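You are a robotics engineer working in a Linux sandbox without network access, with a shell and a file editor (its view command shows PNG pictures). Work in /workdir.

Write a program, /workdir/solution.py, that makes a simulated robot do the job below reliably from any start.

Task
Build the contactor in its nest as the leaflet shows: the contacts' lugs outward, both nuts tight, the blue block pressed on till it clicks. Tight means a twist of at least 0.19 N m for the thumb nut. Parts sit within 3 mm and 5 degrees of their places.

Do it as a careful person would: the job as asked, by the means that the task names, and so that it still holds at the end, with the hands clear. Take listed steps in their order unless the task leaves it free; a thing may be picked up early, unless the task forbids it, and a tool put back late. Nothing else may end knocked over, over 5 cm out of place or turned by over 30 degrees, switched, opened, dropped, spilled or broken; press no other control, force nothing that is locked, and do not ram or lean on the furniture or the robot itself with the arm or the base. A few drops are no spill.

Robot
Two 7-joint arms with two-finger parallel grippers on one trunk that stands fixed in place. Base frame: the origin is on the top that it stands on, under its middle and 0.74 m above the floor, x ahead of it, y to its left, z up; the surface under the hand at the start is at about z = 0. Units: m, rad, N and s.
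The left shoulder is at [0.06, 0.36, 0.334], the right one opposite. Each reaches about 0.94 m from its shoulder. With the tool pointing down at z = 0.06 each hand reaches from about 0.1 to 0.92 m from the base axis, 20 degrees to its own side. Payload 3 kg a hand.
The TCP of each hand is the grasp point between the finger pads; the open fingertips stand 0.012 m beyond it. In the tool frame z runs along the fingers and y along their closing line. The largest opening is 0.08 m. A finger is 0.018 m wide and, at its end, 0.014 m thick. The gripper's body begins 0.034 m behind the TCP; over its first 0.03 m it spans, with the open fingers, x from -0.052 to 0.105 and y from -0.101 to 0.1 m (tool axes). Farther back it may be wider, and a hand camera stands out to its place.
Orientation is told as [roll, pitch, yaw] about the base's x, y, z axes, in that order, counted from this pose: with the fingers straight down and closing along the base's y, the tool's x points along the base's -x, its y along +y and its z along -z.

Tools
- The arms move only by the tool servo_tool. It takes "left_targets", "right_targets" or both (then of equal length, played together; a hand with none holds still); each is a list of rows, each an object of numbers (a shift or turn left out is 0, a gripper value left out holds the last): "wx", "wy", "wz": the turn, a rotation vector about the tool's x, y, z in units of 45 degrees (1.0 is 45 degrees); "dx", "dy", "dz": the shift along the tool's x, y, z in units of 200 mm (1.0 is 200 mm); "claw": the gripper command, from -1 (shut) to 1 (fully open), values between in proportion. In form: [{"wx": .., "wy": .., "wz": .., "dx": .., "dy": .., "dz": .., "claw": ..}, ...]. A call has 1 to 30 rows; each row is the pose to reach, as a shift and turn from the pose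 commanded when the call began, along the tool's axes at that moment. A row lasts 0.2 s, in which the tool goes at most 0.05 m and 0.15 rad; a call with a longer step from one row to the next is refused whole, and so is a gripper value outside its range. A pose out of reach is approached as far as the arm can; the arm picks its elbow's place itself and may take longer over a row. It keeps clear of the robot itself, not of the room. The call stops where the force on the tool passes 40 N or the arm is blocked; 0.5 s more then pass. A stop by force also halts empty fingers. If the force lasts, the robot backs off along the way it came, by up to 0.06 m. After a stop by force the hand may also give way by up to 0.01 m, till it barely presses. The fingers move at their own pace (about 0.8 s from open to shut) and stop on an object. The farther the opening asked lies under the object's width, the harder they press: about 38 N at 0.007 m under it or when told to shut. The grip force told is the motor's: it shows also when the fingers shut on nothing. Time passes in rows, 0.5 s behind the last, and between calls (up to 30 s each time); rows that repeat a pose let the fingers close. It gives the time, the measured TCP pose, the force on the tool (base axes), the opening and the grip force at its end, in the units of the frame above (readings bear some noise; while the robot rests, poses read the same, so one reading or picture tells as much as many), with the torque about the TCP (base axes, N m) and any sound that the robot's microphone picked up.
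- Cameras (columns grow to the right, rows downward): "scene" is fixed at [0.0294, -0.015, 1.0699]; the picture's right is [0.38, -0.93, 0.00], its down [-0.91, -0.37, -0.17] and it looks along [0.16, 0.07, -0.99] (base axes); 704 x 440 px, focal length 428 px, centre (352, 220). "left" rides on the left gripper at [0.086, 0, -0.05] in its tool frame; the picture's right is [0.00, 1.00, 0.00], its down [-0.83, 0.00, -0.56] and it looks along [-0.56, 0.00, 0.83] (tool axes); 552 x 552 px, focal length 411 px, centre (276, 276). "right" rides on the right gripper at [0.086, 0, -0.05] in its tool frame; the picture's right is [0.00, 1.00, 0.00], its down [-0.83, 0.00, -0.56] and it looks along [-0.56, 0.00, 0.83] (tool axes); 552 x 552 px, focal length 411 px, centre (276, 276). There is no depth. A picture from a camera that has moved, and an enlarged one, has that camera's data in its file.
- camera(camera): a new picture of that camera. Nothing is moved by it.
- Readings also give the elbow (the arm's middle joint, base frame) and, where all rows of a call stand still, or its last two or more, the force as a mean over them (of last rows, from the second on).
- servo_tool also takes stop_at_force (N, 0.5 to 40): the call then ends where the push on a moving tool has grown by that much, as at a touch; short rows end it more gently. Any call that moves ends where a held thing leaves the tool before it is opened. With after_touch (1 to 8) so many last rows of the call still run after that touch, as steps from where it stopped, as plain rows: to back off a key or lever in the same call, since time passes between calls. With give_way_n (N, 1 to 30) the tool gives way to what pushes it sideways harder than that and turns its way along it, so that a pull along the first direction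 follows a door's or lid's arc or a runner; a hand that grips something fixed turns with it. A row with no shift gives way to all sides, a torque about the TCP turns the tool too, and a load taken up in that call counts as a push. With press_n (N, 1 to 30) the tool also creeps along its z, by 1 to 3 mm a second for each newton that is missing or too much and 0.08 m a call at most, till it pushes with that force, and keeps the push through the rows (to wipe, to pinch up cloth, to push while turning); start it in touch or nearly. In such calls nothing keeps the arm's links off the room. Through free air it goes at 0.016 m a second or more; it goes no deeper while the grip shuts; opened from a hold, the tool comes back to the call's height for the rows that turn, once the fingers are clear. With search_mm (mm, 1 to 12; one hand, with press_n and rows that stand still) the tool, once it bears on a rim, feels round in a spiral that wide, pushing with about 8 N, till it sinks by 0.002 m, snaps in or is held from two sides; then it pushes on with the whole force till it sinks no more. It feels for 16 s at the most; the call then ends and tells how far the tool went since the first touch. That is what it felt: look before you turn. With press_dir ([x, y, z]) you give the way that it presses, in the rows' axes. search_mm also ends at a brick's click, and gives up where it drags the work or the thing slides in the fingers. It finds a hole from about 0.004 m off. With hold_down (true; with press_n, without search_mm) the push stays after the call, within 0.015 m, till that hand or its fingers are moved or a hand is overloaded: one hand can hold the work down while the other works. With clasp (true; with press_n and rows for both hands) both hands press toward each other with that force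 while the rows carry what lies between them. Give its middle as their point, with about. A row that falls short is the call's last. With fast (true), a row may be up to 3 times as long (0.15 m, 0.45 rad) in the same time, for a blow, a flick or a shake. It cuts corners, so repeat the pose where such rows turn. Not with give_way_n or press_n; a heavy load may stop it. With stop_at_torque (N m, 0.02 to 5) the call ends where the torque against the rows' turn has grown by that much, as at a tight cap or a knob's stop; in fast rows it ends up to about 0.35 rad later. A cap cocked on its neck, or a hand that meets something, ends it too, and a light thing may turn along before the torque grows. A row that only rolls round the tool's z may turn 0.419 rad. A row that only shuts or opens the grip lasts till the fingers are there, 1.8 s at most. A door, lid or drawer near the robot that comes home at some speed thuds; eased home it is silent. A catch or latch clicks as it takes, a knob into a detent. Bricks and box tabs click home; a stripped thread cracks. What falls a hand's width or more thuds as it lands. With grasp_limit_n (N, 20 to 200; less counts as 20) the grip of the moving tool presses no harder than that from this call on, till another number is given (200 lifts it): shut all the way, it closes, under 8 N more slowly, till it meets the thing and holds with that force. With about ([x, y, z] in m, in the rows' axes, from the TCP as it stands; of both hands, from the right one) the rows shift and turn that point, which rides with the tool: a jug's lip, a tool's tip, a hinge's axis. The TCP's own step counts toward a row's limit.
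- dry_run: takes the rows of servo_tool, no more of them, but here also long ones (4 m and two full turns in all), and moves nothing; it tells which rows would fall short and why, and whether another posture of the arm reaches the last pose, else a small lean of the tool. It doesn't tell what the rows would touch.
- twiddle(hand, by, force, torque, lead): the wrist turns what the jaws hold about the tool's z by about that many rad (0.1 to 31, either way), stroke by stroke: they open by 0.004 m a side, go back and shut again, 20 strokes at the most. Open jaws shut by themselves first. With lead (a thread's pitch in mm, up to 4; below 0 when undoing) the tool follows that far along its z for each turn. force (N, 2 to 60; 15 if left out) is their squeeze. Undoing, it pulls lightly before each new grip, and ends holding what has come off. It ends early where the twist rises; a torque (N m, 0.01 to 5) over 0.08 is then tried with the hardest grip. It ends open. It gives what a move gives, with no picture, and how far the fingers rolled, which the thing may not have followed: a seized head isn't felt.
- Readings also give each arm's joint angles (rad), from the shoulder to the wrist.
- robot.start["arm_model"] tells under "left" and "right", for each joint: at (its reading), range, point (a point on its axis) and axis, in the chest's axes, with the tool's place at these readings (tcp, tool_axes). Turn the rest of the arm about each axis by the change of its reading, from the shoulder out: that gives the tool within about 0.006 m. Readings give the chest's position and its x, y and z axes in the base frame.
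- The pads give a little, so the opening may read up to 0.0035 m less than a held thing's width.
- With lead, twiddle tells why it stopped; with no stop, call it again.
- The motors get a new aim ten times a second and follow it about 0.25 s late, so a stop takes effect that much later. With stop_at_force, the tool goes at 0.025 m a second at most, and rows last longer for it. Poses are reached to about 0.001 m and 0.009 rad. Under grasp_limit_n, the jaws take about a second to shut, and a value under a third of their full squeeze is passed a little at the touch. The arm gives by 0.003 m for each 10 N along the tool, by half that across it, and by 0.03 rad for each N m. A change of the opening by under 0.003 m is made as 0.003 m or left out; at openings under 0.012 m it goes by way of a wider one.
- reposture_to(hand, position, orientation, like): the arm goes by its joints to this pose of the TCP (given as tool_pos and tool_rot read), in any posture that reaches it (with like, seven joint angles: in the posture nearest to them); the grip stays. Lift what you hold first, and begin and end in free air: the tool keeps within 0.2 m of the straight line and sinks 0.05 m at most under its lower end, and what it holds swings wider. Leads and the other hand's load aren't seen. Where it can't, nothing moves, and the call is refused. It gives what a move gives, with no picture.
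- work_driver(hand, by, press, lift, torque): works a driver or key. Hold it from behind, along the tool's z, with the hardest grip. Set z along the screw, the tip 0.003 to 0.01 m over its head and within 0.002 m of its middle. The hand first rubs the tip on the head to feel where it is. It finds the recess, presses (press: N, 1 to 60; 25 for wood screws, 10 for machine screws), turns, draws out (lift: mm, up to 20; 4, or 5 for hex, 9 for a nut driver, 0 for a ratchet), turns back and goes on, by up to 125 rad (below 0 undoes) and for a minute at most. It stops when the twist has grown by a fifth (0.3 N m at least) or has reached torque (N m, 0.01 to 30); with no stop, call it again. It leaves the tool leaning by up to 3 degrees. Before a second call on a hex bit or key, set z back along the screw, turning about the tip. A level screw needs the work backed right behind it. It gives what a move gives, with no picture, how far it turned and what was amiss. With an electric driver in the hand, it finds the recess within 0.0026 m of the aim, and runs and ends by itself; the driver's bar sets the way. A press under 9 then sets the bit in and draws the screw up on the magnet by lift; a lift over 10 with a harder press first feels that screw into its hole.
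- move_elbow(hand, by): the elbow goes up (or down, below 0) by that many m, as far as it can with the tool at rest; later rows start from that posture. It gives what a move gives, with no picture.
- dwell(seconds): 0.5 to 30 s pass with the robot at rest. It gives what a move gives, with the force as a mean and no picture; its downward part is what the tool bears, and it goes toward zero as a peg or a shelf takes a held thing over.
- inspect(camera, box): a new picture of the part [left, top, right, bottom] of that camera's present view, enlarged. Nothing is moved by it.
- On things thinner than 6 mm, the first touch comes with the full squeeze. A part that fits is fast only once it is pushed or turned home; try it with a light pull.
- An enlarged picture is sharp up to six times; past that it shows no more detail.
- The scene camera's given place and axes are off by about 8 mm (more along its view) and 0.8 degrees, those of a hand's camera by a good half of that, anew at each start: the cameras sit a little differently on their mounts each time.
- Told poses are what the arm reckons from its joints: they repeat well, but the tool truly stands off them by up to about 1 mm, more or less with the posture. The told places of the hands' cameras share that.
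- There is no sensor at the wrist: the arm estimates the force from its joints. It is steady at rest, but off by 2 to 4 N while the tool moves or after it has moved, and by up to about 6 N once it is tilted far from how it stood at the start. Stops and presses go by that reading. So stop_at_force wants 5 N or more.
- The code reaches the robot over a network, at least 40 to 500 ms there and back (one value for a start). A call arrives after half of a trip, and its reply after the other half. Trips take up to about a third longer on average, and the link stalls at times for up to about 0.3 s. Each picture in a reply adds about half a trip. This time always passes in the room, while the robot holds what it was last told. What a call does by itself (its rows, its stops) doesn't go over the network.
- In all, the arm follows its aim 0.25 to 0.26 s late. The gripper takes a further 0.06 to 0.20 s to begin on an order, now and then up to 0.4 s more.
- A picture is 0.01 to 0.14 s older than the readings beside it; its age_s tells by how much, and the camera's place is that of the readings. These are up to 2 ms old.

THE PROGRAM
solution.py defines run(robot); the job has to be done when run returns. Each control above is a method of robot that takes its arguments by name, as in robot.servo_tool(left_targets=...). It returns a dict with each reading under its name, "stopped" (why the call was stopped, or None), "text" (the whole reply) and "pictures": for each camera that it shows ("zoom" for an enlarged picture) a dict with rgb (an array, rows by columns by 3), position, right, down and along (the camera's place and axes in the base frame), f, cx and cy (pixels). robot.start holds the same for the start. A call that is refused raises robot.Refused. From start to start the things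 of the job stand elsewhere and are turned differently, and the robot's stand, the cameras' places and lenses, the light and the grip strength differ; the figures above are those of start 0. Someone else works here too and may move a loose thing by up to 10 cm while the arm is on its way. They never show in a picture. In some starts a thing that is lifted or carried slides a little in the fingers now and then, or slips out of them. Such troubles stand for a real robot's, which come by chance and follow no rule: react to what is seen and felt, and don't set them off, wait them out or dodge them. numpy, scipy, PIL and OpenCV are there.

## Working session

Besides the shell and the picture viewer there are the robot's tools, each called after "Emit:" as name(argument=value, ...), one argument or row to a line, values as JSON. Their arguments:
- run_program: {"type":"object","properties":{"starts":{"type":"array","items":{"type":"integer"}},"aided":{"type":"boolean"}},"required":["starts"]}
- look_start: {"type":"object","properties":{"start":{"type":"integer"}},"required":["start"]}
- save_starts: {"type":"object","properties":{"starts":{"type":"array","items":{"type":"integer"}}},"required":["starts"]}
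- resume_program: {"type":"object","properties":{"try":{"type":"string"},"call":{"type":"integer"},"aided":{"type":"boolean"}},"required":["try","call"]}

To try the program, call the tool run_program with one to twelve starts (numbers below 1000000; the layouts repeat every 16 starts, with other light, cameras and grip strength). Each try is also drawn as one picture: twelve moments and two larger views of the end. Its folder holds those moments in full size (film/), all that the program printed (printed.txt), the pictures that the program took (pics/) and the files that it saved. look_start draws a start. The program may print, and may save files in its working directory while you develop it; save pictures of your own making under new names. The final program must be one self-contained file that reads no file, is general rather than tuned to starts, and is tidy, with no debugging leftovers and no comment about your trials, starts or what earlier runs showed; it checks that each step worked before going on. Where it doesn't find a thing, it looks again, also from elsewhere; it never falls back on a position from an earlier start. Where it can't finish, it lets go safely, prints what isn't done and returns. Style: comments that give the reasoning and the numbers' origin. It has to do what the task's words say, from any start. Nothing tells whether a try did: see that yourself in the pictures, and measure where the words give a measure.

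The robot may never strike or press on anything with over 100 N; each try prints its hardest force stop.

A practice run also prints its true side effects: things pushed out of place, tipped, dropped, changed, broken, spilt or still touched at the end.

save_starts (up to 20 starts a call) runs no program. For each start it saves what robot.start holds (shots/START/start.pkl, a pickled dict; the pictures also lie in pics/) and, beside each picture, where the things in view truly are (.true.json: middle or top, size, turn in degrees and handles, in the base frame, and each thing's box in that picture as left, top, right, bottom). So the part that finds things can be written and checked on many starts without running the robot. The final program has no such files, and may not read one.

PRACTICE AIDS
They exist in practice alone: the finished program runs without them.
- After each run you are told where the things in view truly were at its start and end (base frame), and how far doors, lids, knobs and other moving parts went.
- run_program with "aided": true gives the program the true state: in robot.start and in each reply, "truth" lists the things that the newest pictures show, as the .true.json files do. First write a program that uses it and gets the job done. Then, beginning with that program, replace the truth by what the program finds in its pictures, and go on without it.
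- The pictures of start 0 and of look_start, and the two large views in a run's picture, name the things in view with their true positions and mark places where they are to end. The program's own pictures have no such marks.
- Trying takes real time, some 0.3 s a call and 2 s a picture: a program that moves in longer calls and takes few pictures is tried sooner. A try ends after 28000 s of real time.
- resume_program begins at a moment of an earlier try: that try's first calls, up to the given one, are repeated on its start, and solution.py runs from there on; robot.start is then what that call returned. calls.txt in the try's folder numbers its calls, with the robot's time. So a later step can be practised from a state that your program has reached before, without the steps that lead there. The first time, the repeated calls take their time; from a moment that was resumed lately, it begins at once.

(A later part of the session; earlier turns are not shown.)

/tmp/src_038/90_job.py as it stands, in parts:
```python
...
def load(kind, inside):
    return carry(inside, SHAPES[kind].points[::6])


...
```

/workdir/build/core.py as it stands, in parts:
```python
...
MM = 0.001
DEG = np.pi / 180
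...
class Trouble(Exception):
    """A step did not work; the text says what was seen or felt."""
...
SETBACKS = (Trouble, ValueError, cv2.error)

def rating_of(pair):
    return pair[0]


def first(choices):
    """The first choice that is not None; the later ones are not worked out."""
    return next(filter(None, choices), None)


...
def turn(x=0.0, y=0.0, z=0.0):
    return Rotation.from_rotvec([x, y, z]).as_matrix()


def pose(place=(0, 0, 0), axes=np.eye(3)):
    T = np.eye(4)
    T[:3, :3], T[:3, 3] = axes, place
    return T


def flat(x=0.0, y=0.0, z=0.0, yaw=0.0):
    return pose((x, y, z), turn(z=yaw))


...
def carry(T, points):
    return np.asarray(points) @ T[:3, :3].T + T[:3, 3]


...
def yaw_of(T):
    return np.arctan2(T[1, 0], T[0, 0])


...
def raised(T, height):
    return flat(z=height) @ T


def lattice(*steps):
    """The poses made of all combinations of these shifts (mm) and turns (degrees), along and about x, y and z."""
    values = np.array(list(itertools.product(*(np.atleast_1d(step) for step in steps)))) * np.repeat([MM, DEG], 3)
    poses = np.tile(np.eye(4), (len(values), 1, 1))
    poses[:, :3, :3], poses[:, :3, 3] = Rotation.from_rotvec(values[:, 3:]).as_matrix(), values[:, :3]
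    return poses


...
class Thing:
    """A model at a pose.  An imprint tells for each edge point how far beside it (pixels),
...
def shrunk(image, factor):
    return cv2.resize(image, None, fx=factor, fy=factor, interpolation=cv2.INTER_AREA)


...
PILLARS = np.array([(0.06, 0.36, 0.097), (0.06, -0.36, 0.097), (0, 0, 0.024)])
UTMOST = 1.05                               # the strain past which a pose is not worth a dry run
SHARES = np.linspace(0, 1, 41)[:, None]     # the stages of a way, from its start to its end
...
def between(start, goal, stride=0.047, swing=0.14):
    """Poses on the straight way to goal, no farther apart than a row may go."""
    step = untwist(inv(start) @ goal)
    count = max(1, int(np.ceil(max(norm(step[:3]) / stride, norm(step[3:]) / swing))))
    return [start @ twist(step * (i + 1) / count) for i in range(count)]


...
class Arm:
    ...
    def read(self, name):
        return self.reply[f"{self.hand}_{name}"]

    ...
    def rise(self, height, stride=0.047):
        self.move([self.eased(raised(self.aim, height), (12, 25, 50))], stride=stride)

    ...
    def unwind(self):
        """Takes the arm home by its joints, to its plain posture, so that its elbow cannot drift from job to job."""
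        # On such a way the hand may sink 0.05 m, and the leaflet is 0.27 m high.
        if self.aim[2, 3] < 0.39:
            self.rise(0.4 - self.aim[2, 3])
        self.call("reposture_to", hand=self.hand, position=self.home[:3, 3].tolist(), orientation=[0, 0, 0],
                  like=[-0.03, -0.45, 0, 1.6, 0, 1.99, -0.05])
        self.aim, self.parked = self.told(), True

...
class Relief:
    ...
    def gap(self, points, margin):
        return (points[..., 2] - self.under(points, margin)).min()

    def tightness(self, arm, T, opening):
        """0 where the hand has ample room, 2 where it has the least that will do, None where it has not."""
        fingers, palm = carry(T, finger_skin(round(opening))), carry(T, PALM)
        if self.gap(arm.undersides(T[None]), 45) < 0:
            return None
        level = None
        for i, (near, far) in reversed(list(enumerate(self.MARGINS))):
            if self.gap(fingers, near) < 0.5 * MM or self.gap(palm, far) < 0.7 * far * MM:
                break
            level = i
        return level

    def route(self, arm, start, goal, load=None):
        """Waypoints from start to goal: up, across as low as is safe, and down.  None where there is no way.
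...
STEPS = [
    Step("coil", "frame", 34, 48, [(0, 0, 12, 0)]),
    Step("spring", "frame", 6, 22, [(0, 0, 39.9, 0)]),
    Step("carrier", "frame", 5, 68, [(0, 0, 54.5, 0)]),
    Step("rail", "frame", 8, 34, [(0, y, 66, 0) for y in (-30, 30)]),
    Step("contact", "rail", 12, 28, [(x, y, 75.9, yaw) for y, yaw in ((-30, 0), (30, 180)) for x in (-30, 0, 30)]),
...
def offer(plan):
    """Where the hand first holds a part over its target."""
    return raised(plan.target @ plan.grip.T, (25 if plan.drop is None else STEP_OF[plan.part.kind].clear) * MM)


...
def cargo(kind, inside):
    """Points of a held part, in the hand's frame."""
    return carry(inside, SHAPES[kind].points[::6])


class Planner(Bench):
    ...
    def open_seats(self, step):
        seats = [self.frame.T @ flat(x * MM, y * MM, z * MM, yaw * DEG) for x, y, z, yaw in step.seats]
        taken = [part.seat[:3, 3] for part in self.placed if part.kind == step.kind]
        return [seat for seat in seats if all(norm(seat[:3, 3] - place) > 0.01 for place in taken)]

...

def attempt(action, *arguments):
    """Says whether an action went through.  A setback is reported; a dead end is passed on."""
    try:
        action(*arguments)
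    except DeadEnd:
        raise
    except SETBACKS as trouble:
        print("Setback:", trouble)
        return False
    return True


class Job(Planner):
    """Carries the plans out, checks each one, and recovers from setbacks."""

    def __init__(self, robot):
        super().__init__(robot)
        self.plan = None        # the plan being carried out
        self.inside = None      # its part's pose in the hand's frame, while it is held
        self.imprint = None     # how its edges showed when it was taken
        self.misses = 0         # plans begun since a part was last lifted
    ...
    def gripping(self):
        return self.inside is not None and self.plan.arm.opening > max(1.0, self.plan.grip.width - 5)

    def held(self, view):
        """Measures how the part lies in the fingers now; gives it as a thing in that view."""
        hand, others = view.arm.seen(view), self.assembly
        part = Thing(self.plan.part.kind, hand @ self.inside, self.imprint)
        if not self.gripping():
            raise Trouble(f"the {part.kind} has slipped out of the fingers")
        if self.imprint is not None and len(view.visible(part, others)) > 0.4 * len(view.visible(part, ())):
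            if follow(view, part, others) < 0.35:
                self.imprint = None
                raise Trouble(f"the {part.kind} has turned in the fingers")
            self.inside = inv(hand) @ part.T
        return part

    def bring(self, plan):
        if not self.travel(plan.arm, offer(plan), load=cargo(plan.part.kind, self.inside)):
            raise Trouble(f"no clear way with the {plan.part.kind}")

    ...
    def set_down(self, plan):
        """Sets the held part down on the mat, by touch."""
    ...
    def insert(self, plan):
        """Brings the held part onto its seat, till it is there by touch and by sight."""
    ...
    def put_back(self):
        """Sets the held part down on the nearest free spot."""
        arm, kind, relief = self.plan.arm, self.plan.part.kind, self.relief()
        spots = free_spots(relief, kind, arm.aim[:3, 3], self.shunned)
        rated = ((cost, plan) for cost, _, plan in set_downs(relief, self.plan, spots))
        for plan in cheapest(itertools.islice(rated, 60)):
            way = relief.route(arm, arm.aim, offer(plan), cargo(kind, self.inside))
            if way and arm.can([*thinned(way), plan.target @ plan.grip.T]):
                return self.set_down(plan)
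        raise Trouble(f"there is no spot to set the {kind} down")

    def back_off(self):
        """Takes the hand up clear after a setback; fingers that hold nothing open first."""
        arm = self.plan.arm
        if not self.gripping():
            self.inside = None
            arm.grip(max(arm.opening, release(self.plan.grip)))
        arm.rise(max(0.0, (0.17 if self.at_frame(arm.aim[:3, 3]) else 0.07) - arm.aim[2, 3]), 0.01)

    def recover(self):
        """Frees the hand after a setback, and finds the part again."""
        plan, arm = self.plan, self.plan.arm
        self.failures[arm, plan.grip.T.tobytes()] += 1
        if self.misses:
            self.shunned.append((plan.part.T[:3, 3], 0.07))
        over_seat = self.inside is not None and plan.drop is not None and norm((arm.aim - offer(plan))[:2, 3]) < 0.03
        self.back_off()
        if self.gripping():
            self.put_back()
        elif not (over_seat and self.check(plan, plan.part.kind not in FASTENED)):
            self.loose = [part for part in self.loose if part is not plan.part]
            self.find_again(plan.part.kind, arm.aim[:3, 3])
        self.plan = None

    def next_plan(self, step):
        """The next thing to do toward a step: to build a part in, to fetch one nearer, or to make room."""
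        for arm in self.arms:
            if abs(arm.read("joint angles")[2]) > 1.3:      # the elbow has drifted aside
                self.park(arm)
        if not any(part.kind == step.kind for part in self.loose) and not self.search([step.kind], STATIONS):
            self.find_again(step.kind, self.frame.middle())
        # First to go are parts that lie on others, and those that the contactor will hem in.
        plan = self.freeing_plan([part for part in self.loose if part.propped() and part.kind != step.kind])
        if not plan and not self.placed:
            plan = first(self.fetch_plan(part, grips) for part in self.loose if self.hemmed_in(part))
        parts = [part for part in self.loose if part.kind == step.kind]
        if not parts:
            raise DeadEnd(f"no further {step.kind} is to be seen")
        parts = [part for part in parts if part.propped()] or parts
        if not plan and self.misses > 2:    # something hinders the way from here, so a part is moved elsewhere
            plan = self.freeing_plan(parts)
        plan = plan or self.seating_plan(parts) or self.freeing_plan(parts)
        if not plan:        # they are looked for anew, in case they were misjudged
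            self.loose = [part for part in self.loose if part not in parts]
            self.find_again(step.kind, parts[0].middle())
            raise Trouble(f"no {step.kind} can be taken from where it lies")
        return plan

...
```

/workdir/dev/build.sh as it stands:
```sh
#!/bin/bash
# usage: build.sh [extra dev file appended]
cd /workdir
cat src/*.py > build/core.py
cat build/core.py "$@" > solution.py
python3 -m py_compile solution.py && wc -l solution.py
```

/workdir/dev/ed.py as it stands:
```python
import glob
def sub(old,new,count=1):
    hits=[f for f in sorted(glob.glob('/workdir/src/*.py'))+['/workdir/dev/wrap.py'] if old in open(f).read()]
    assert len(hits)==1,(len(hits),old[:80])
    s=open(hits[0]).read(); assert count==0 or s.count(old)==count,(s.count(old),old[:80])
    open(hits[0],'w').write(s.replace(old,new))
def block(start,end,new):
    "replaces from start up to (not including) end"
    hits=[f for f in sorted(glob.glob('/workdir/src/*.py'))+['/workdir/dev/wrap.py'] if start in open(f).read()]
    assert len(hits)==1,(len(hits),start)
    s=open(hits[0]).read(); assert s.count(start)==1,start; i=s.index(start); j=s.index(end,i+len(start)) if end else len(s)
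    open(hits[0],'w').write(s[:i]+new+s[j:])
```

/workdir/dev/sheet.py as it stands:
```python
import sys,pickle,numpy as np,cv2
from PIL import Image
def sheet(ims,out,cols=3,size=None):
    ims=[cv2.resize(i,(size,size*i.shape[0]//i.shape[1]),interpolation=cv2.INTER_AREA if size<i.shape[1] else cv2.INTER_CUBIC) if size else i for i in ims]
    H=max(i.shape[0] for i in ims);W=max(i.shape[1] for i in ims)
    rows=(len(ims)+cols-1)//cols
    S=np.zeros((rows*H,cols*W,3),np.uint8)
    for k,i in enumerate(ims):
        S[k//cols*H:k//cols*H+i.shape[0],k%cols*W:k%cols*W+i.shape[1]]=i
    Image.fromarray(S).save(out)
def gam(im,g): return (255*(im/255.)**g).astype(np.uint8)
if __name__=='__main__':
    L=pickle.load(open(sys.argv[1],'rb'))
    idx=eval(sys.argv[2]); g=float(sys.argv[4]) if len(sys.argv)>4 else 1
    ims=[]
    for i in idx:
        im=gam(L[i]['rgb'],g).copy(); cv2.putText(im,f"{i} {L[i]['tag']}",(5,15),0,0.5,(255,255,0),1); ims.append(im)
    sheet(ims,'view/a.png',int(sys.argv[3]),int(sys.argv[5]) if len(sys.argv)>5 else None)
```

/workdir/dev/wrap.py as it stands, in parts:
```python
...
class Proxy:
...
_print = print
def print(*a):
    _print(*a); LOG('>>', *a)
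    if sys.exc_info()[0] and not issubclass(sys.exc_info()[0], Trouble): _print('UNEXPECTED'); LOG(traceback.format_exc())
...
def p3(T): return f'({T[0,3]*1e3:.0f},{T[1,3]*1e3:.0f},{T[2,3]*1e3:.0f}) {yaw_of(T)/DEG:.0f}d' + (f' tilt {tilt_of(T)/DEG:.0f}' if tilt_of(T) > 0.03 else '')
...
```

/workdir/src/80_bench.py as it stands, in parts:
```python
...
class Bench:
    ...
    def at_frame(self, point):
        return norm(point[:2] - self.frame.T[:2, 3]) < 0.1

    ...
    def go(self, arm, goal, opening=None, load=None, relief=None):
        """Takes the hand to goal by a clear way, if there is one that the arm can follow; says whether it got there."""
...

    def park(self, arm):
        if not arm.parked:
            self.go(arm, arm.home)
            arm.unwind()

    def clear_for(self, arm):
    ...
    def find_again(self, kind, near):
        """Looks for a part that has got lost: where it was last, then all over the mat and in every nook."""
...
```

```bash
cd /workdir; python3 - <<'E'
import sys; sys.path.insert(0,'/workdir/dev')
from ed import *
sub('''def attempt(action, *arguments):
    """Says whether an action went through.  A setback is reported; a dead end is passed on."""
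    try:
        action(*arguments)
    except DeadEnd:
        raise
    except SETBACKS as trouble:
        print("Setback:", trouble)
        return False
    return True


class Job''','''class Job''')
sub('''def rating_of(pair):''','''def attempt(action, *arguments):
    """Says whether an action went through.  A setback is reported; a dead end is passed on."""
    try:
        action(*arguments)
    except DeadEnd:
        raise
    except SETBACKS as trouble:
        print("Setback:", trouble)
        return False
    return True


def rating_of(pair):''')
sub('''    def park(self, arm):
        if not arm.parked:
            self.go(arm, arm.home)
            arm.unwind()
''','''    def ways_up(self, arm, load):
        """Ways up that keep off the things: the straight one, then with the hand first righted, turned or shifted."""
        relief, place, starts = self.relief(), pose(arm.aim[:3, 3]), []
        yield [raised(arm.aim, ALOFT - arm.aim[2, 3])]
        for move, axes in itertools.product(lattice((0, 60, -60), (0, 60, -60), 10, 0, 0, (0, 35, -35)),
                                            (turn(z=yaw_of(arm.aim)), arm.aim[:3, :3])):
            start = place @ move @ pose(axes=axes)
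            if all(relief.tightness(arm, T, arm.opening) is not None and (load is None or relief.clears(T, load))
                   for T in between(arm.aim, start, 4 * MM, 0.03)):
                starts.append(start)
                yield [start, raised(start, ALOFT - start[2, 3])]
        yield from ([start, raised(start, 0.04)] for start in starts)       # part of the way is better than none

    def park(self, arm, load=None):
        """Takes an arm home.  If the robot itself bars the usual way, the hand is worked upward, try by try."""
        if not arm.parked:
            attempt(self.go, arm, arm.home, None, load)
            for _ in range(6):
                way = arm.aim[2, 3] < ALOFT - 0.01 and first(filter(arm.can, self.ways_up(arm, load)))
                if way:
                    attempt(arm.move, way)
            arm.unwind()
''')
sub('''        # On such a way the hand may sink 0.05 m, and the leaflet is 0.27 m high.
        if self.aim[2, 3] < 0.39:
            self.rise(0.4 - self.aim[2, 3])
''','''        if self.aim[2, 3] < ALOFT - 0.01:
            self.rise(ALOFT - self.aim[2, 3])
''')
sub('''UTMOST = 1.05 ''','''# From this height an arm may go by its joints: the hand then sinks up to 0.05 m, and the leaflet is 0.27 m high.
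ALOFT = 0.4
UTMOST = 1.05 ''')
sub('''    def tightness(self, arm, T, opening):''','''    def clears(self, T, load):
        """Whether a held part, given as points in the hand's frame, keeps off the things."""
        return self.gap(carry(T, load), 4) > 0

    def tightness(self, arm, T, opening):''')
sub('''            if abs(arm.read("joint angles")[2]) > 1.3:      # the elbow has drifted aside
                self.park(arm)''','''            swing, _, roll, *_ = np.abs(arm.read("joint angles"))
            if swing > 2 or roll > 1.3:     # the elbow has drifted aside
                self.park(arm)''')
sub('''    def held(self, view):''','''    def load(self):
        return cargo(self.plan.part.kind, self.inside) if self.gripping() else None

    def held(self, view):''')
sub('''offer(plan), load=cargo(plan.part.kind, self.inside)):''','''offer(plan), load=self.load()):''')
sub('''            way = relief.route(arm, arm.aim, offer(plan), cargo(kind, self.inside))
''','''            way = relief.route(arm, arm.aim, offer(plan), self.load())
''')
sub('''                return self.set_down(plan)
        raise Trouble(f"there is no spot''','''                return self.set_down(plan)
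        self.park(arm, self.load())     # from its plain posture, the arm may do better at the next try
        raise Trouble(f"there is no spot''')
sub('''        arm.rise(max(0.0, (0.17 if self.at_frame(arm.aim[:3, 3]) else 0.07) - arm.aim[2, 3]), 0.01)
''','''        if not attempt(arm.rise, max(0.0, (0.17 if self.at_frame(arm.aim[:3, 3]) else 0.07) - arm.aim[2, 3]), 0.01):
            self.park(arm, self.load())
''')
sub('''        plan, arm = self.plan, self.plan.arm
        self.failures''','''        plan, arm, place = self.plan, self.plan.arm, self.plan.arm.aim[:3, 3]
        self.failures''')
sub('''            self.find_again(plan.part.kind, arm.aim[:3, 3])''','''            self.find_again(plan.part.kind, place)''')
E
grep -n "near" src/80_bench.py | head -20; awk 'length>120' src/*.py
```

```text
19:    """Viewpoints of a point, beginning with those that are nearest to this heading and distance."""
174:            near = any(other.shape.near(carry(inv(other.T), part.middle()), 6 * MM) for other in self.loose)
175:            if not near and (rating > 0.6 or rating > 0.45 and part.kind in self.missing()):
210:            if rating > 0.6 and turned and part.shape.near(carry(change, part.shape.middle), 6 * MM):
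223:    def nooks(self, near):
224:        """Where a falling part may have been caught, nearest first: at the loose parts, round the frame and on it."""
225:        points = [np.r_[point[:2], 0.015] for point in (near, *(part.middle() for part in self.loose))]
229:        for point in sorted(points, key=lambda point: norm(point - near)):
260:    def find_again(self, kind, near):
263:        before, nooks, overhead = list(self.loose), self.nooks(near), (max(near[0], 0.16), near[1], 0.35)
```

```bash
cd /workdir; python3 - <<'E'
import sys; sys.path.insert(0,'/workdir/dev')
from ed import *
sub('''                if way:
                    attempt(arm.move, way)
''','''                if not way:
                    break
                attempt(arm.move, way)
''')
E
cat > dev/opt_stuck.py <<'E'

def run(robot):
    global P, _log, JOB
    full = pickle.load(open('/workdir/shots/0/start.pkl', 'rb'))
    P = Proxy(robot); _log = open('dev.log', 'w'); P.start = {**full, **robot.start}
    j = JOB = Job(P); T = flat(0.3, 0.15, 0, -90 * DEG)
    j.frame, j.nest, j.leaflet = Thing('frame', T), Thing('nest', T), Thing('leaflet', flat(0.615, 0.121, 0, -88 * DEG))
    for st in STEPS[:8]:
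        for seat in j.open_seats(st):
            t = Thing(st.kind, seat); t.seat = seat; j.placed.append(t)
    j.loose = [Thing('nut', flat(0.198, -0.018)), Thing('block', flat(0.362, -0.018, 0, -84 * DEG))]
    a = j.arms[0]
    j.park(a); _print(p3(a.aim), a.read('joint angles')); _print(open('dev.log').read())
E
dev/build.sh dev/wrap.py dev/opt_stuck.py
```

```text
2590 solution.py
```

Emit:
resume_program(
  try="047_start108",
  call=779,
)

```text
start 108: the program ran to its end; ended at 1360 s after 5 calls; force stops 0; side effects: none; picture: runs/050_start108/film.png
truly, at the start (base frame, m): magnet coil middle [0.227, 0.343, 0.014], turned -10.0 degrees; return spring middle [0.387, 0.367, 0.007], turned 37.0 degrees; contact carrier middle [0.26, 0.523, 0.02], turned -18.0 degrees; contact bridge middle [0.213, 0.064, 0.006], turned 38.0 degrees; contact bridge middle [0.374, 0.295, 0.006], turned -130.0 degrees; contact bridge middle [0.01, -0.087, 0.006], turned 167.0 degrees; terminal rail middle [0.282, 0.376, 0.011], turned -89.0 degrees; fixed contact middle [0.46, 0.02, 0.01], turned -51.0 degrees; fixed contact middle [0.177, 0.175, 0.01], turned -124.0 degrees; fixed contact middle [0.318, -0.104, 0.01], turned 69.0 degrees; terminal rail middle [0.382, 0.508, 0.011], turned 120.0 degrees; fixed contact middle [0.354, -0.16, 0.01], turned -83.0 degrees; fixed contact middle [0.138, -0.114, 0.01], turned -101.0 degrees; fixed contact middle [0.414, -0.077, 0.01], turned 153.0 degrees; arc chute middle [0.461, 0.278, 0.02], turned 92.0 degrees; thumb nut middle [0.116, -0.009, 0.007], turned -88.0 degrees
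truly, at the end (base frame, m): magnet coil middle [0.3, 0.15, 0.026], turned 0.0 degrees; terminal rail middle [0.27, 0.15, 0.077], turned -90.0 degrees; fixed contact middle [0.269, 0.12, 0.086], turned -91.0 degrees; fixed contact middle [0.269, 0.18, 0.086], turned -90.0 degrees; fixed contact middle [0.269, 0.15, 0.086], turned -90.0 degrees; fixed contact middle [0.331, 0.18, 0.085], turned 89.0 degrees; fixed contact middle [0.331, 0.149, 0.085], turned 89.0 degrees; arc chute middle [0.3, 0.15, 0.095], turned 90.0 degrees; thumb nut middle [0.198, -0.018, 0.007], turned 133.0 degrees; thumb nut middle [0.3, 0.092, 0.115], turned -139.0 degrees; auxiliary block middle [0.362, -0.018, 0.013], turned -84.0 degrees
(400,380,680) 180d [-0.01, -0.454, -0.03, 1.602, -0.012, 1.99, -0.044]
   1    [dry] row 1 (row 1: the arm would meet the robot's body; short by 0.252 m and 0.0 rad; another postur
```

```bash
cd /workdir; dev/build.sh dev/wrap.py dev/opt.py; cat dev/lg.sh dev/c.sh
```

```text
2578 solution.py
#!/bin/bash
# lg.sh RUN [pattern to drop]: compact dev log
f=/workdir/runs/$1/dev.log
grep -v "${2:-checkpoint}" $f | grep -v '^ *File\|^    [a-z(]\|^$' | sed 's/\[servo_tool stopped: stopped in row \([0-9]*\) ([a-z]* hand): the force on the tool changed.*/[touch \1]/; s/  */ /g' | cut -c1-${W:-170}
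#!/bin/bash
# c.sh RUN pattern before after [nth]
n=$(grep -n "$2" /workdir/runs/$1/dev.log | sed -n "${5:-1}p" | cut -d: -f1)
sed -n "$((n-$3)),$((n+$4))p" /workdir/runs/$1/dev.log | grep -v checkpoint | sed 's/\[servo_tool stopped: stopped in row \([0-9]*\) ([a-z]* hand): the force on the tool changed.*/[touch \1]/; s/  */ /g; s/frame sup//' | cut -c1-${W:-160}; echo
```

Emit:
run_program(
  starts=[105,108,117,121,124,133],
)

```text
start 105: the program ran to its end; ended at 1240 s after 642 calls; force stops 0; side effects: none; picture: runs/051_start105/film.png
truly, at the start (base frame, m): magnet coil middle [0.457, -0.114, 0.014], turned -99.0 degrees; return spring middle [0.362, -0.184, 0.007], turned 97.0 degrees; contact carrier middle [0.259, 0.202, 0.02], turned -38.0 degrees; contact bridge middle [0.34, 0.06, 0.006], turned -120.0 degrees; contact bridge middle [0.305, -0.23, 0.006], turned -115.0 degrees; contact bridge middle [0.211, -0.243, 0.006], turned 21.0 degrees; terminal rail middle [0.138, 0.201, 0.011], turned 87.0 degrees; fixed contact middle [0.127, -0.032, 0.01], turned 90.0 degrees; fixed contact middle [0.172, 0.051, 0.01], turned 178.0 degrees; fixed contact middle [0.19, -0.439, 0.01], turned 163.0 degrees; terminal rail middle [0.335, 0.329, 0.011], turned 19.0 degrees; fixed contact middle [0.356, -0.297, 0.01], turned -168.0 degrees; fixed contact middle [0.173, -0.113, 0.01], turned 16.0 degrees; fixed contact middle [0.416, 0.001, 0.01], turned -81.0 degrees; arc chute middle [0.421, 0.186, 0.02], turned -13.0 degrees; thumb nut middle [0.13, -0.144, 0.007], turned 175.0 degrees
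truly, at the end (base frame, m): magnet coil middle [0.3, -0.051, 0.026], turned 180.0 degrees; return spring middle [0.299, -0.05, 0.047], turned 140.0 degrees; contact carrier middle [0.3, -0.049, 0.074], turned -90.0 degrees; contact bridge middle [0.3, -0.05, 0.089], turned -90.0 degrees; contact bridge middle [0.3, -0.079, 0.089], turned -90.0 degrees; contact bridge middle [0.3, -0.019, 0.089], turned 90.0 degrees; terminal rail middle [0.27, -0.05, 0.077], turned 90.0 degrees; fixed contact middle [0.331, -0.05, 0.085], turned 90.0 degrees; fixed contact middle [0.331, -0.08, 0.085], turned 90.0 degrees; fixed contact middle [0.331, -0.02, 0.085], turned 89.0 degrees; terminal rail middle [0.33, -0.05, 0.077], turned 90.0 degrees; fixed contact middle [0.269, -0.079, 0.086], turned -90.0 degrees; fixed contact middle [0.269, -0.02, 0.086], turned -91.0 degrees; fixed contact middle [0.269, -0.05, 0.086], turned -90.0 degrees; arc chute middle [0.3, -0.049, 0.095], turned -90.0 degrees; thumb nut middle [0.3, 0.008, 0.115], turned 106.0 degrees
BUILT

start 108: the program ran to its end; ended at 1642 s after 765 calls; force stops 0; side effects: none; picture: runs/051_start108/film.png
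truly, at the start (base frame, m): magnet coil middle [0.227, 0.343, 0.014], turned -10.0 degrees; return spring middle [0.387, 0.367, 0.007], turned 37.0 degrees; contact carrier middle [0.26, 0.523, 0.02], turned -18.0 degrees; contact bridge middle [0.213, 0.064, 0.006], turned 38.0 degrees; contact bridge middle [0.374, 0.295, 0.006], turned -130.0 degrees; contact bridge middle [0.01, -0.087, 0.006], turned 167.0 degrees; terminal rail middle [0.282, 0.376, 0.011], turned -89.0 degrees; fixed contact middle [0.46, 0.02, 0.01], turned -51.0 degrees; fixed contact middle [0.177, 0.175, 0.01], turned -124.0 degrees; fixed contact middle [0.318, -0.104, 0.01], turned 69.0 degrees; terminal rail middle [0.382, 0.508, 0.011], turned 120.0 degrees; fixed contact middle [0.354, -0.16, 0.01], turned -83.0 degrees; fixed contact middle [0.138, -0.114, 0.01], turned -101.0 degrees; fixed contact middle [0.414, -0.077, 0.01], turned 153.0 degrees; arc chute middle [0.461, 0.278, 0.02], turned 92.0 degrees; thumb nut middle [0.116, -0.009, 0.007], turned -88.0 degrees
truly, at the end (base frame, m): magnet coil middle [0.3, 0.151, 0.026], turned -90.0 degrees; terminal rail middle [0.271, 0.151, 0.077], turned -90.0 degrees; fixed contact middle [0.269, 0.121, 0.086], turned -90.0 degrees; fixed contact middle [0.27, 0.181, 0.086], turned -91.0 degrees; fixed contact middle [0.331, 0.121, 0.085], turned 90.0 degrees; fixed contact middle [0.27, 0.151, 0.086], turned -91.0 degrees; fixed contact middle [0.332, 0.151, 0.085], turned 90.0 degrees; arc chute middle [0.301, 0.15, 0.095], turned 90.0 degrees; thumb nut middle [0.3, 0.092, 0.115], turned -150.0 degrees; thumb nut middle [0.3, 0.208, 0.115], turned -143.0 degrees; auxiliary block middle [0.301, 0.15, 0.121], turned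 -91.0 degrees
BUILT

start 117: the program ran to its end; ended at 1656 s after 964 calls; force stops 0; side effects: none; picture: runs/051_start117/film.png
truly, at the start (base frame, m): magnet coil middle [0.279, 0.227, 0.014], turned -14.0 degrees; return spring middle [0.106, -0.236, 0.007], turned -95.0 degrees; contact carrier middle [0.11, 0.067, 0.02], turned -51.0 degrees; contact bridge middle [0.228, -0.349, 0.006], turned -150.0 degrees; contact bridge middle [0.3, -0.472, 0.006], turned 73.0 degrees; contact bridge middle [0.403, -0.252, 0.006], turned -21.0 degrees; terminal rail middle [0.173, -0.035, 0.011], turned 153.0 degrees; fixed contact middle [0.396, -0.467, 0.01], turned -98.0 degrees; fixed contact middle [0.42, -0.531, 0.01], turned -161.0 degrees; fixed contact middle [0.353, -0.135, 0.01], turned -39.0 degrees; terminal rail middle [0.29, 0.11, 0.011], turned 82.0 degrees; fixed contact middle [0.161, -0.159, 0.01], turned -177.0 degrees; fixed contact middle [0.372, -0.59, 0.01], turned -96.0 degrees; fixed contact middle [0.243, -0.66, 0.01], turned 42.0 degrees; arc chute middle [0.353, -0.072, 0.02], turned -180.0 degrees; thumb nut middle [0.23, -0.509, 0.007], turned 107.0 degrees
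truly, at the end (base frame, m): contact bridge middle [0.25, -0.2, 0.089], turned 90.0 degrees; terminal rail middle [0.219, -0.2, 0.077], turned 90.0 degrees; fixed contact middle [0.281, -0.2, 0.085], turned 90.0 degrees; fixed contact middle [0.218, -0.2, 0.086], turned -90.0 degrees; fixed contact middle [0.218, -0.171, 0.086], turned -91.0 degrees; terminal rail middle [0.28, -0.2, 0.077], turned 90.0 degrees; fixed contact middle [0.281, -0.169, 0.085], turned 91.0 degrees; fixed contact middle [0.281, -0.229, 0.085], turned 90.0 degrees; fixed contact middle [0.218, -0.23, 0.086], turned -91.0 degrees; arc chute middle [0.25, -0.201, 0.095], turned -90.0 degrees; thumb nut middle [0.25, -0.258, 0.115], turned 82.0 degrees; thumb nut middle [0.25, -0.142, 0.115], turned -149.0 degrees; auxiliary block middle [0.25, -0.201, 0.121], turned -90.0 degrees
Setback: the bridge stops 12 mm over its seat
BUILT

start 121: the program ran to its end; ended at 261 s after 206 calls; force stops 0; side effects: none; picture: runs/051_start121/film.png
truly, at the start (base frame, m): magnet coil middle [0.457, -0.114, 0.014], turned -99.0 degrees; return spring middle [0.362, -0.184, 0.007], turned 97.0 degrees; contact carrier middle [0.259, 0.202, 0.02], turned -38.0 degrees; contact bridge middle [0.34, 0.059, 0.006], turned -120.0 degrees; contact bridge middle [0.305, -0.23, 0.006], turned -115.0 degrees; contact bridge middle [0.211, -0.243, 0.006], turned 21.0 degrees; terminal rail middle [0.138, 0.201, 0.011], turned 87.0 degrees; fixed contact middle [0.127, -0.032, 0.01], turned 90.0 degrees; fixed contact middle [0.172, 0.051, 0.01], turned 178.0 degrees; fixed contact middle [0.189, -0.439, 0.01], turned 163.0 degrees; terminal rail middle [0.335, 0.329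, 0.011], turned 19.0 degrees; fixed contact middle [0.356, -0.297, 0.01], turned -168.0 degrees; fixed contact middle [0.173, -0.113, 0.01], turned 16.0 degrees; fixed contact middle [0.416, 0.0, 0.01], turned -81.0 degrees; arc chute middle [0.421, 0.185, 0.02], turned -13.0 degrees; thumb nut middle [0.13, -0.144, 0.007], turned 175.0 degrees
truly, at the end (base frame, m): magnet coil middle [0.457, -0.114, 0.014], turned -99.0 degrees; return spring middle [0.362, -0.184, 0.007], turned 97.0 degrees; contact carrier middle [0.259, 0.202, 0.02], turned -38.0 degrees; contact bridge middle [0.282, -0.26, 0.006], turned -120.0 degrees; contact bridge middle [0.305, -0.23, 0.006], turned -115.0 degrees; contact bridge middle [0.211, -0.243, 0.006], turned 21.0 degrees; terminal rail middle [0.138, 0.201, 0.011], turned 87.0 degrees; fixed contact middle [0.127, -0.032, 0.01], turned 90.0 degrees; fixed contact middle [0.172, 0.051, 0.01], turned 178.0 degrees; fixed contact middle [0.189, -0.439, 0.01], turned 163.0 degrees; terminal rail middle [0.335, 0.329, 0.011], turned 19.0 degrees; fixed contact middle [0.356, -0.297, 0.01], turned -168.0 degrees; fixed contact middle [0.173, -0.113, 0.01], turned 16.0 degrees; fixed contact middle [0.402, -0.241, 0.01], turned -60.0 degrees; arc chute middle [0.421, 0.185, 0.02], turned -13.0 degrees; thumb nut middle [0.13, -0.144, 0.007], turned 175.0 degrees
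Setback: the spot for the contact is not bare
Setback: the spot for the contact is not bare
Setback: the spot for the contact is not bare
Setback: the spot for the contact is not bare
Setback: the spot for the contact is not bare
Setback: the spot for the bridge is not bare
Setback: the spot for the bridge is not bare
Setback: the spot for the bridge is not bare
NOT FINISHED no further coil could be built in

start 124: the program ran to its end; ended at 1628 s after 766 calls; force stops 0; side effects: none; picture: runs/051_start124/film.png
truly, at the start (base frame, m): magnet coil middle [0.227, 0.343, 0.014], turned -10.0 degrees; return spring middle [0.387, 0.367, 0.007], turned 37.0 degrees; contact carrier middle [0.26, 0.523, 0.02], turned -18.0 degrees; contact bridge middle [0.213, 0.064, 0.006], turned 38.0 degrees; contact bridge middle [0.374, 0.295, 0.006], turned -130.0 degrees; contact bridge middle [0.01, -0.087, 0.006], turned 167.0 degrees; terminal rail middle [0.282, 0.376, 0.011], turned -89.0 degrees; fixed contact middle [0.46, 0.02, 0.01], turned -51.0 degrees; fixed contact middle [0.177, 0.175, 0.01], turned -124.0 degrees; fixed contact middle [0.318, -0.104, 0.01], turned 69.0 degrees; terminal rail middle [0.382, 0.508, 0.011], turned 120.0 degrees; fixed contact middle [0.354, -0.16, 0.01], turned -83.0 degrees; fixed contact middle [0.138, -0.114, 0.01], turned -101.0 degrees; fixed contact middle [0.414, -0.077, 0.01], turned 153.0 degrees; arc chute middle [0.461, 0.278, 0.02], turned 92.0 degrees; thumb nut middle [0.116, -0.009, 0.007], turned -88.0 degrees
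truly, at the end (base frame, m): terminal rail middle [0.269, 0.149, 0.077], turned -90.0 degrees; fixed contact middle [0.268, 0.119, 0.086], turned -89.0 degrees; fixed contact middle [0.269, 0.179, 0.086], turned -90.0 degrees; fixed contact middle [0.331, 0.149, 0.085], turned 89.0 degrees; terminal rail middle [0.33, 0.15, 0.077], turned 90.0 degrees; fixed contact middle [0.268, 0.15, 0.086], turned -90.0 degrees; fixed contact middle [0.331, 0.179, 0.085], turned 90.0 degrees; fixed contact middle [0.331, 0.12, 0.085], turned 90.0 degrees; arc chute middle [0.3, 0.15, 0.095], turned 90.0 degrees; thumb nut middle [0.3, 0.092, 0.115], turned -151.0 degrees; thumb nut middle [0.3, 0.208, 0.115], turned -149.0 degrees; auxiliary block middle [0.3, 0.15, 0.121], turned -89.0 degrees
Setback: the right arm stopped on its way: stopped in row 4 (right hand): the held thing left the tool; the commanded pose is now the measured one
Setback: the right arm stopped on its way: stopped in row 4 (right hand): the held thing left the tool; the commanded pose is now the measured one
BUILT

start 133: the program ran to its end; ended at 2191 s after 1091 calls; force stops 0; side effects: none; picture: runs/051_start133/film.png
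truly, at the start (base frame, m): magnet coil middle [0.279, 0.227, 0.014], turned -14.0 degrees; contact bridge middle [0.228, -0.349, 0.006], turned -150.0 degrees; contact bridge middle [0.3, -0.472, 0.006], turned 73.0 degrees; contact bridge middle [0.403, -0.252, 0.006], turned -21.0 degrees; terminal rail middle [0.173, -0.035, 0.011], turned 153.0 degrees; fixed contact middle [0.396, -0.467, 0.01], turned -98.0 degrees; fixed contact middle [0.42, -0.531, 0.01], turned -161.0 degrees; fixed contact middle [0.353, -0.135, 0.01], turned -39.0 degrees; terminal rail middle [0.29, 0.11, 0.011], turned 82.0 degrees; fixed contact middle [0.161, -0.159, 0.01], turned -177.0 degrees; fixed contact middle [0.372, -0.59, 0.01], turned -96.0 degrees; fixed contact middle [0.243, -0.66, 0.01], turned 42.0 degrees; arc chute middle [0.353, -0.072, 0.02], turned -180.0 degrees; thumb nut middle [0.23, -0.509, 0.007], turned 107.0 degrees; thumb nut middle [0.408, -0.322, 0.007], turned -86.0 degrees; auxiliary block middle [0.034, -0.531, 0.013], turned 128.0 degrees
truly, at the end (base frame, m): contact carrier middle [0.25, -0.2, 0.074], turned -90.0 degrees; contact bridge middle [0.249, -0.229, 0.089], turned 90.0 degrees; contact bridge middle [0.25, -0.2, 0.089], turned 90.0 degrees; contact bridge middle [0.25, -0.17, 0.089], turned -90.0 degrees; terminal rail middle [0.22, -0.2, 0.077], turned 90.0 degrees; fixed contact middle [0.219, -0.2, 0.086], turned -89.0 degrees; fixed contact middle [0.281, -0.23, 0.085], turned 90.0 degrees; fixed contact middle [0.219, -0.17, 0.086], turned -90.0 degrees; terminal rail middle [0.28, -0.2, 0.077], turned 90.0 degrees; fixed contact middle [0.281, -0.17, 0.085], turned 91.0 degrees; fixed contact middle [0.22, -0.23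, 0.086], turned -89.0 degrees; fixed contact middle [0.281, -0.2, 0.085], turned 90.0 degrees; arc chute middle [0.25, -0.2, 0.095], turned -90.0 degrees; thumb nut middle [0.25, -0.258, 0.115], turned 73.0 degrees; thumb nut middle [0.25, -0.142, 0.115], turned -166.0 degrees; auxiliary block middle [0.25, -0.2, 0.121], turned -90.0 degrees
Setback: the left arm stopped on its way: stopped in row 7 (left hand): the held thing left the tool; the commanded pose is now the measured one
Setback: the left arm stopped on its way: stopped in row 4 (left hand): the held thing left the tool; the commanded pose is now the measured one
Setback: the left arm stopped on its way: stopped in row 14 (left hand): the held thing left the tool; the commanded pose is now the measured one
Setback: the fingers closed to 0.0 mm on the bridge
Setback: the fingers closed to 0.0 mm on the bridge
Setback: the right arm stopped on its way: stopped in row 10 (right hand): the held thing left the tool; the commanded pose is now the measured one
BUILT
```

```bash
cd /workdir; W=220 dev/lg.sh 051_start121 | head -80; cat dev/ov.py
```

```text
 44 calibrated 4 0.81 0.76 0.78 0.78
 44 gauge right 1.4 -1.5 -6.9 0.2 0.2 0.1 frame 299.8 -48.9 -0.1 0.0 -0.0 90.1 nest -0.0 0.0 -0.0 -0.0 0.0 -0.0
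 62 calibrated 4 0.69 0.75 0.75 0.75
 62 gauge left 0.8 4.8 3.7 0.5 0.1 -0.2 frame 297.6 -49.4 -0.1 0.0 -0.0 89.8 nest -0.0 0.0 -0.0 0.0 0.0 0.0
 119 stock leaflet (609,-81,-0) 90d missing {'rail': 2} 16 [('nut', '(127,-143,0) -0d'), ('contact', '(123,-32,-0) 89d'), ('contact', '(169,-110,0) 16d'), ('coil', '(454,-114,0) 81d'), ('block', '(347,-425,-0) 15d'), ('c
 121 PICK contact left (414,1,0) -82d w 20.8 hand (402,-0,16) 8d tilt 15 -> MAT (260,120,0) -120d drop None rest 0 0
 126 not sighted contact pic 59
 136 took -0.8 -0.1 1.4 0.3 0.2 -0.3 z 0.7 sup 0.77 open 20.3 pic 62
 140 held -0.9 -0.1 1.4 0.3 0.2 -0.3 sup 0.78 open 20.3 pic 63
 140 >> Setback: the spot for the contact is not bare
 140 RECOVER at (250,126,41) -30d tilt 15 gripping True
 145 held -0.9 -0.1 1.4 0.3 0.1 -0.3 sup 0.82 open 20.3 pic 64
 145 >> Setback: the spot for the contact is not bare
 145 RECOVER at (409,274,41) 30d tilt 15 gripping True
 150 held -1.0 -0.1 1.4 0.3 0.2 -0.4 sup 0.83 open 20.3 pic 65
 150 >> Setback: the spot for the contact is not bare
 150 RECOVER at (474,310,42) 60d tilt 15 gripping True
 155 held -0.9 -0.1 1.4 0.3 0.2 -0.4 sup 0.80 open 20.3 pic 66
 155 >> Setback: the spot for the contact is not bare
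 155 RECOVER at (328,260,42) 1d tilt 15 gripping True
 161 held -0.9 -0.1 1.4 0.3 0.2 -0.4 sup 0.80 open 20.3 pic 67
 161 >> Setback: the spot for the contact is not bare
 161 RECOVER at (389,53,40) 30d tilt 15 gripping True
 166 held -0.9 -0.1 1.4 0.2 0.1 -0.4 sup 0.85 open 20.3 pic 68
 168 [touch 5]
 173 PICK bridge left (338,60,-0) 61d w 45.8 hand (339,62,19) 61d tilt 15 -> MAT (360,120,0) 60d drop None rest 0 0
 180 took -0.0 0.1 0.5 -0.3 -0.1 0.4 z 0.5 sup 0.89 open 45.2 pic 71
 184 held -0.2 0.1 0.5 -0.4 -0.1 0.3 sup 0.84 open 45.2 pic 72
 184 >> Setback: the spot for the bridge is not bare
 184 RECOVER at (361,122,44) 60d tilt 15 gripping True
 189 held 0.1 0.1 0.7 -0.4 0.0 0.3 sup 0.76 open 45.2 pic 73
 189 >> Setback: the spot for the bridge is not bare
 189 RECOVER at (481,241,44) 60d tilt 15 gripping True
 195 held -0.7 0.3 0.0 -1.0 -1.4 1.1 sup 0.65 open 45.2 pic 74
 195 >> Setback: the spot for the bridge is not bare
 195 >> NOT FINISHED no further coil could be built in
 200 held -0.3 0.3 0.4 -1.1 -0.6 1.1 sup 0.79 open 45.2 pic 75
 201 [touch 7]
 206 END real 207 cpu 30
# overlay: ov.py RUN pic[,pic..] [zoom] [cols] [crop x0,y0,x1,y1]
exec(open('/workdir/dev/h.py').read())
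run=glob.glob('/workdir/runs/'+sys.argv[1]+'*')[0]; REC=pickle.load(open(run+'/rec.pkl','rb'))
k=float(sys.argv[3]) if len(sys.argv)>3 else 1; ims=[]
for n in eval('['+sys.argv[2]+']'):
    f=sorted(glob.glob(f'{run}/pics/*.png'),key=lambda f:int(os.path.basename(f).split('_')[0]))[n-(0 if glob.glob(f'{run}/pics/000_scene.png') else 2)]; v=View(loadpic(f)); rs=[r for r in REC if r['pic']==n]
    im=cv2.resize(gam(v.rgb,0.7),None,fx=k,fy=k,interpolation=cv2.INTER_CUBIC)
    if rs and 'zoom' not in f:
        r=rs[-1]; v.T=r['T']; v.fingers=[Thing('fingers',r['fingers'],None,finger_shape(round(r['opening'])))]
        th=[Thing(*t) for t in r['things']]
        (os.environ.get('ONLY') or draw(v,th[r['n']:],th,im,k,(255,255,0))); draw(v,th[:r['n']],th,im,k,(0,255,255))
    if len(sys.argv)>5:
        a,b,c,d=(int(x*k) for x in eval(sys.argv[5])); im=im[b:d,a:c].copy()
    cv2.putText(im,str(n),(5,15),0,0.5,(255,255,255),1); ims.append(im)
sheet(ims,'/workdir/view/a.png',int(sys.argv[4]) if len(sys.argv)>4 else min(3,len(ims)))
```

```bash
cd /workdir; python3 dev/ov.py 051_start121 59,63,64,67,68,72 0.8 3
```

```text
(no output)
```

View /workdir/view/a.png

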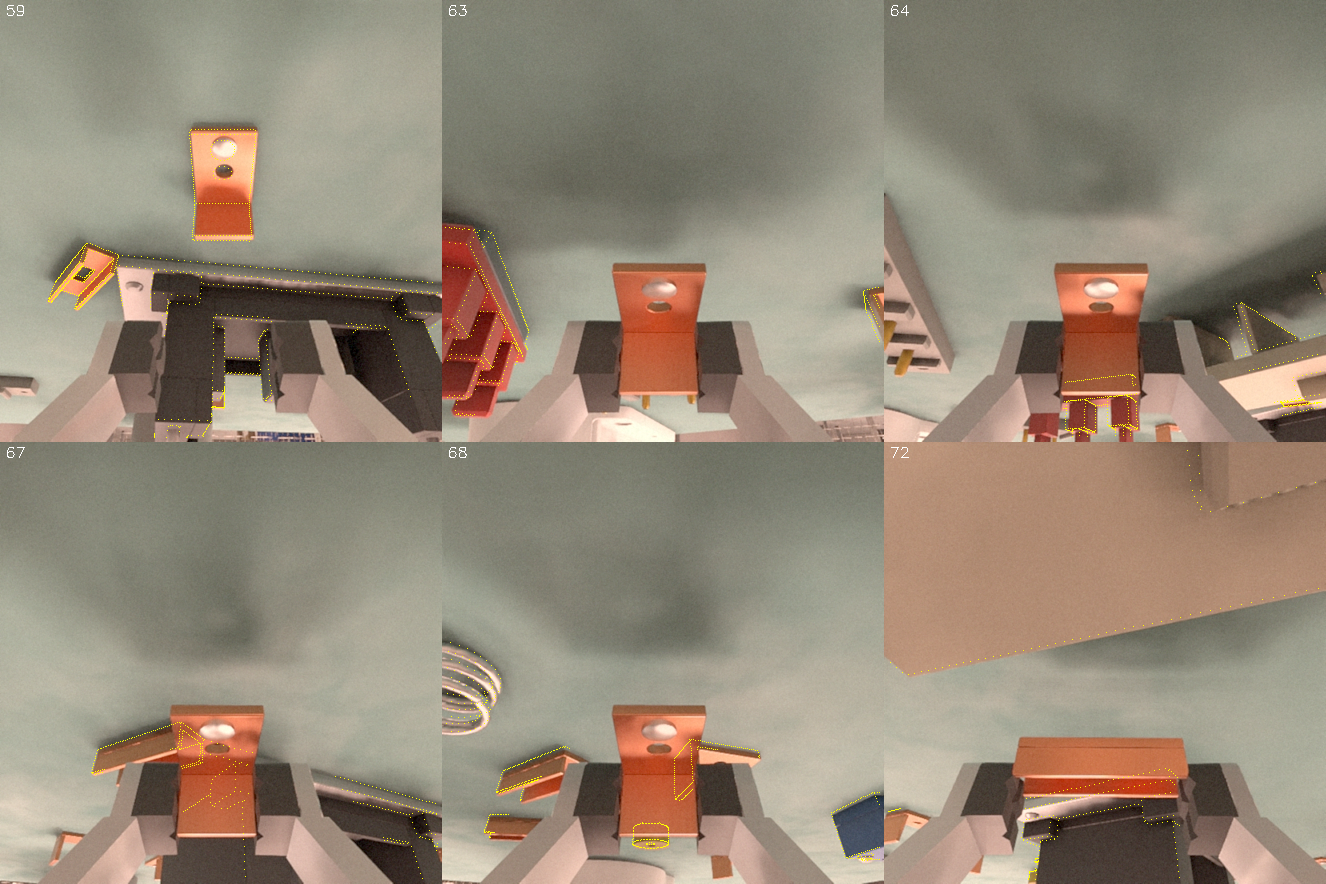

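```bash
cd /workdir; cat > dev/t_cast.py <<'E'
exec(open('/workdir/dev/h.py').read())
seen={}; 
for run in sorted(glob.glob('/workdir/runs/0[3-9]*_start*')):
    st=int(run.split('start')[1])
    fs=sorted(glob.glob(run+'/pics/*.png'),key=lambda f:int(os.path.basename(f).split('_')[0]))
    z=[f for f in fs if 'zoom' in f]
    if len(z)<16 or int(os.path.basename(z[0]).split('_')[0])>20: continue
    seen[st]=(run,z[:16],fs)
out=[]
for st,(run,z,fs) in sorted(seen.items()):
    for hand,zz in (('left',z[:8]),('right',z[8:16])):
        rgb=np.vstack([np.array(Image.open(f).convert('RGB')) for f in zz]); rgb=shrunk(rgb,0.25).astype(np.float32)+6
        t=np.log(rgb[...,::2]/rgb[...,1:2]).reshape(-1,2)
        # the greener half
        H,xe,ye=np.histogram2d(t[:,0],t[:,1],bins=100,range=[[-.7,.3],[-.5,.5]]); H=cv2.GaussianBlur(H,(0,0),2); i,k=np.unravel_index(H.argmax(),H.shape)
        mode=np.array([xe[i]+.005,ye[k]+.005])
        # fingers, in the lower tiles
        full=np.vstack([np.hstack([np.array(Image.open(zz[2*y+x]).convert('RGB')) for x in (0,1)]) for y in (0,1)]).astype(np.float32)+6
        out.append(dict(st=st,hand=hand,run=run,mode=mode,med=np.median(t,0),small=shrunk(full,0.25)))
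pickle.dump(out,open('/tmp/cast.pkl','wb'))
m=np.array([o['mode'] for o in out]); print(len(m),m.mean(0),m.std(0),m.min(0),m.max(0))
for o in sorted(out,key=lambda o:-o['mode'][0])[:8]+sorted(out,key=lambda o:o['mode'][0])[:4]+sorted(out,key=lambda o:o['mode'][1])[:4]+sorted(out,key=lambda o:-o['mode'][1])[:4]: print(o['st'],o['hand'],o['mode'],o['med'])
pick=sorted(out,key=lambda o:-o['mode'][0])[:4]+sorted(out,key=lambda o:o['mode'][0])[:4]+sorted(out,key=lambda o:o['mode'][1])[:2]+sorted(out,key=lambda o:-o['mode'][1])[:2]
sheet([np.uint8((o['small']-6).clip(0,255)) for o in pick],'/workdir/view/a.png',4)
E
python3 dev/t_cast.py
```

```text
178 [-0.265 -0.041] [0.04  0.038] [-0.385 -0.145] [-0.015  0.065]
121 left [-0.015 -0.145] [ 0.    -0.147]
17 right [-0.175 -0.095] [-0.161 -0.097]
33 left [-0.175 -0.105] [-0.164 -0.107]
6 right [-0.195 -0.105] [-0.177 -0.102]
19 left [-0.195 -0.105] [-0.181 -0.109]
16 right [-0.205 -0.075] [-0.18  -0.076]
49 left [-0.205 -0.125] [-0.194 -0.122]
16 left [-0.215 -0.075] [-0.195 -0.074]
65 right [-0.385  0.005] [-0.37   0.008]
99 left [-0.385  0.065] [-0.372  0.064]
20 right [-0.375  0.005] [-0.353  0.   ]
53 left [-0.345  0.035] [-0.282  0.037]
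121 left [-0.015 -0.145] [ 0.    -0.147]
49 left [-0.205 -0.125] [-0.194 -0.122]
98 left [-0.225 -0.115] [-0.199 -0.113]
6 right [-0.195 -0.105] [-0.177 -0.102]
99 left [-0.385  0.065] [-0.372  0.064]
0 left [-0.305  0.045] [-0.29   0.048]
53 left [-0.345  0.035] [-0.282  0.037]
76 right [-0.315  0.035] [-0.28   0.032]
```

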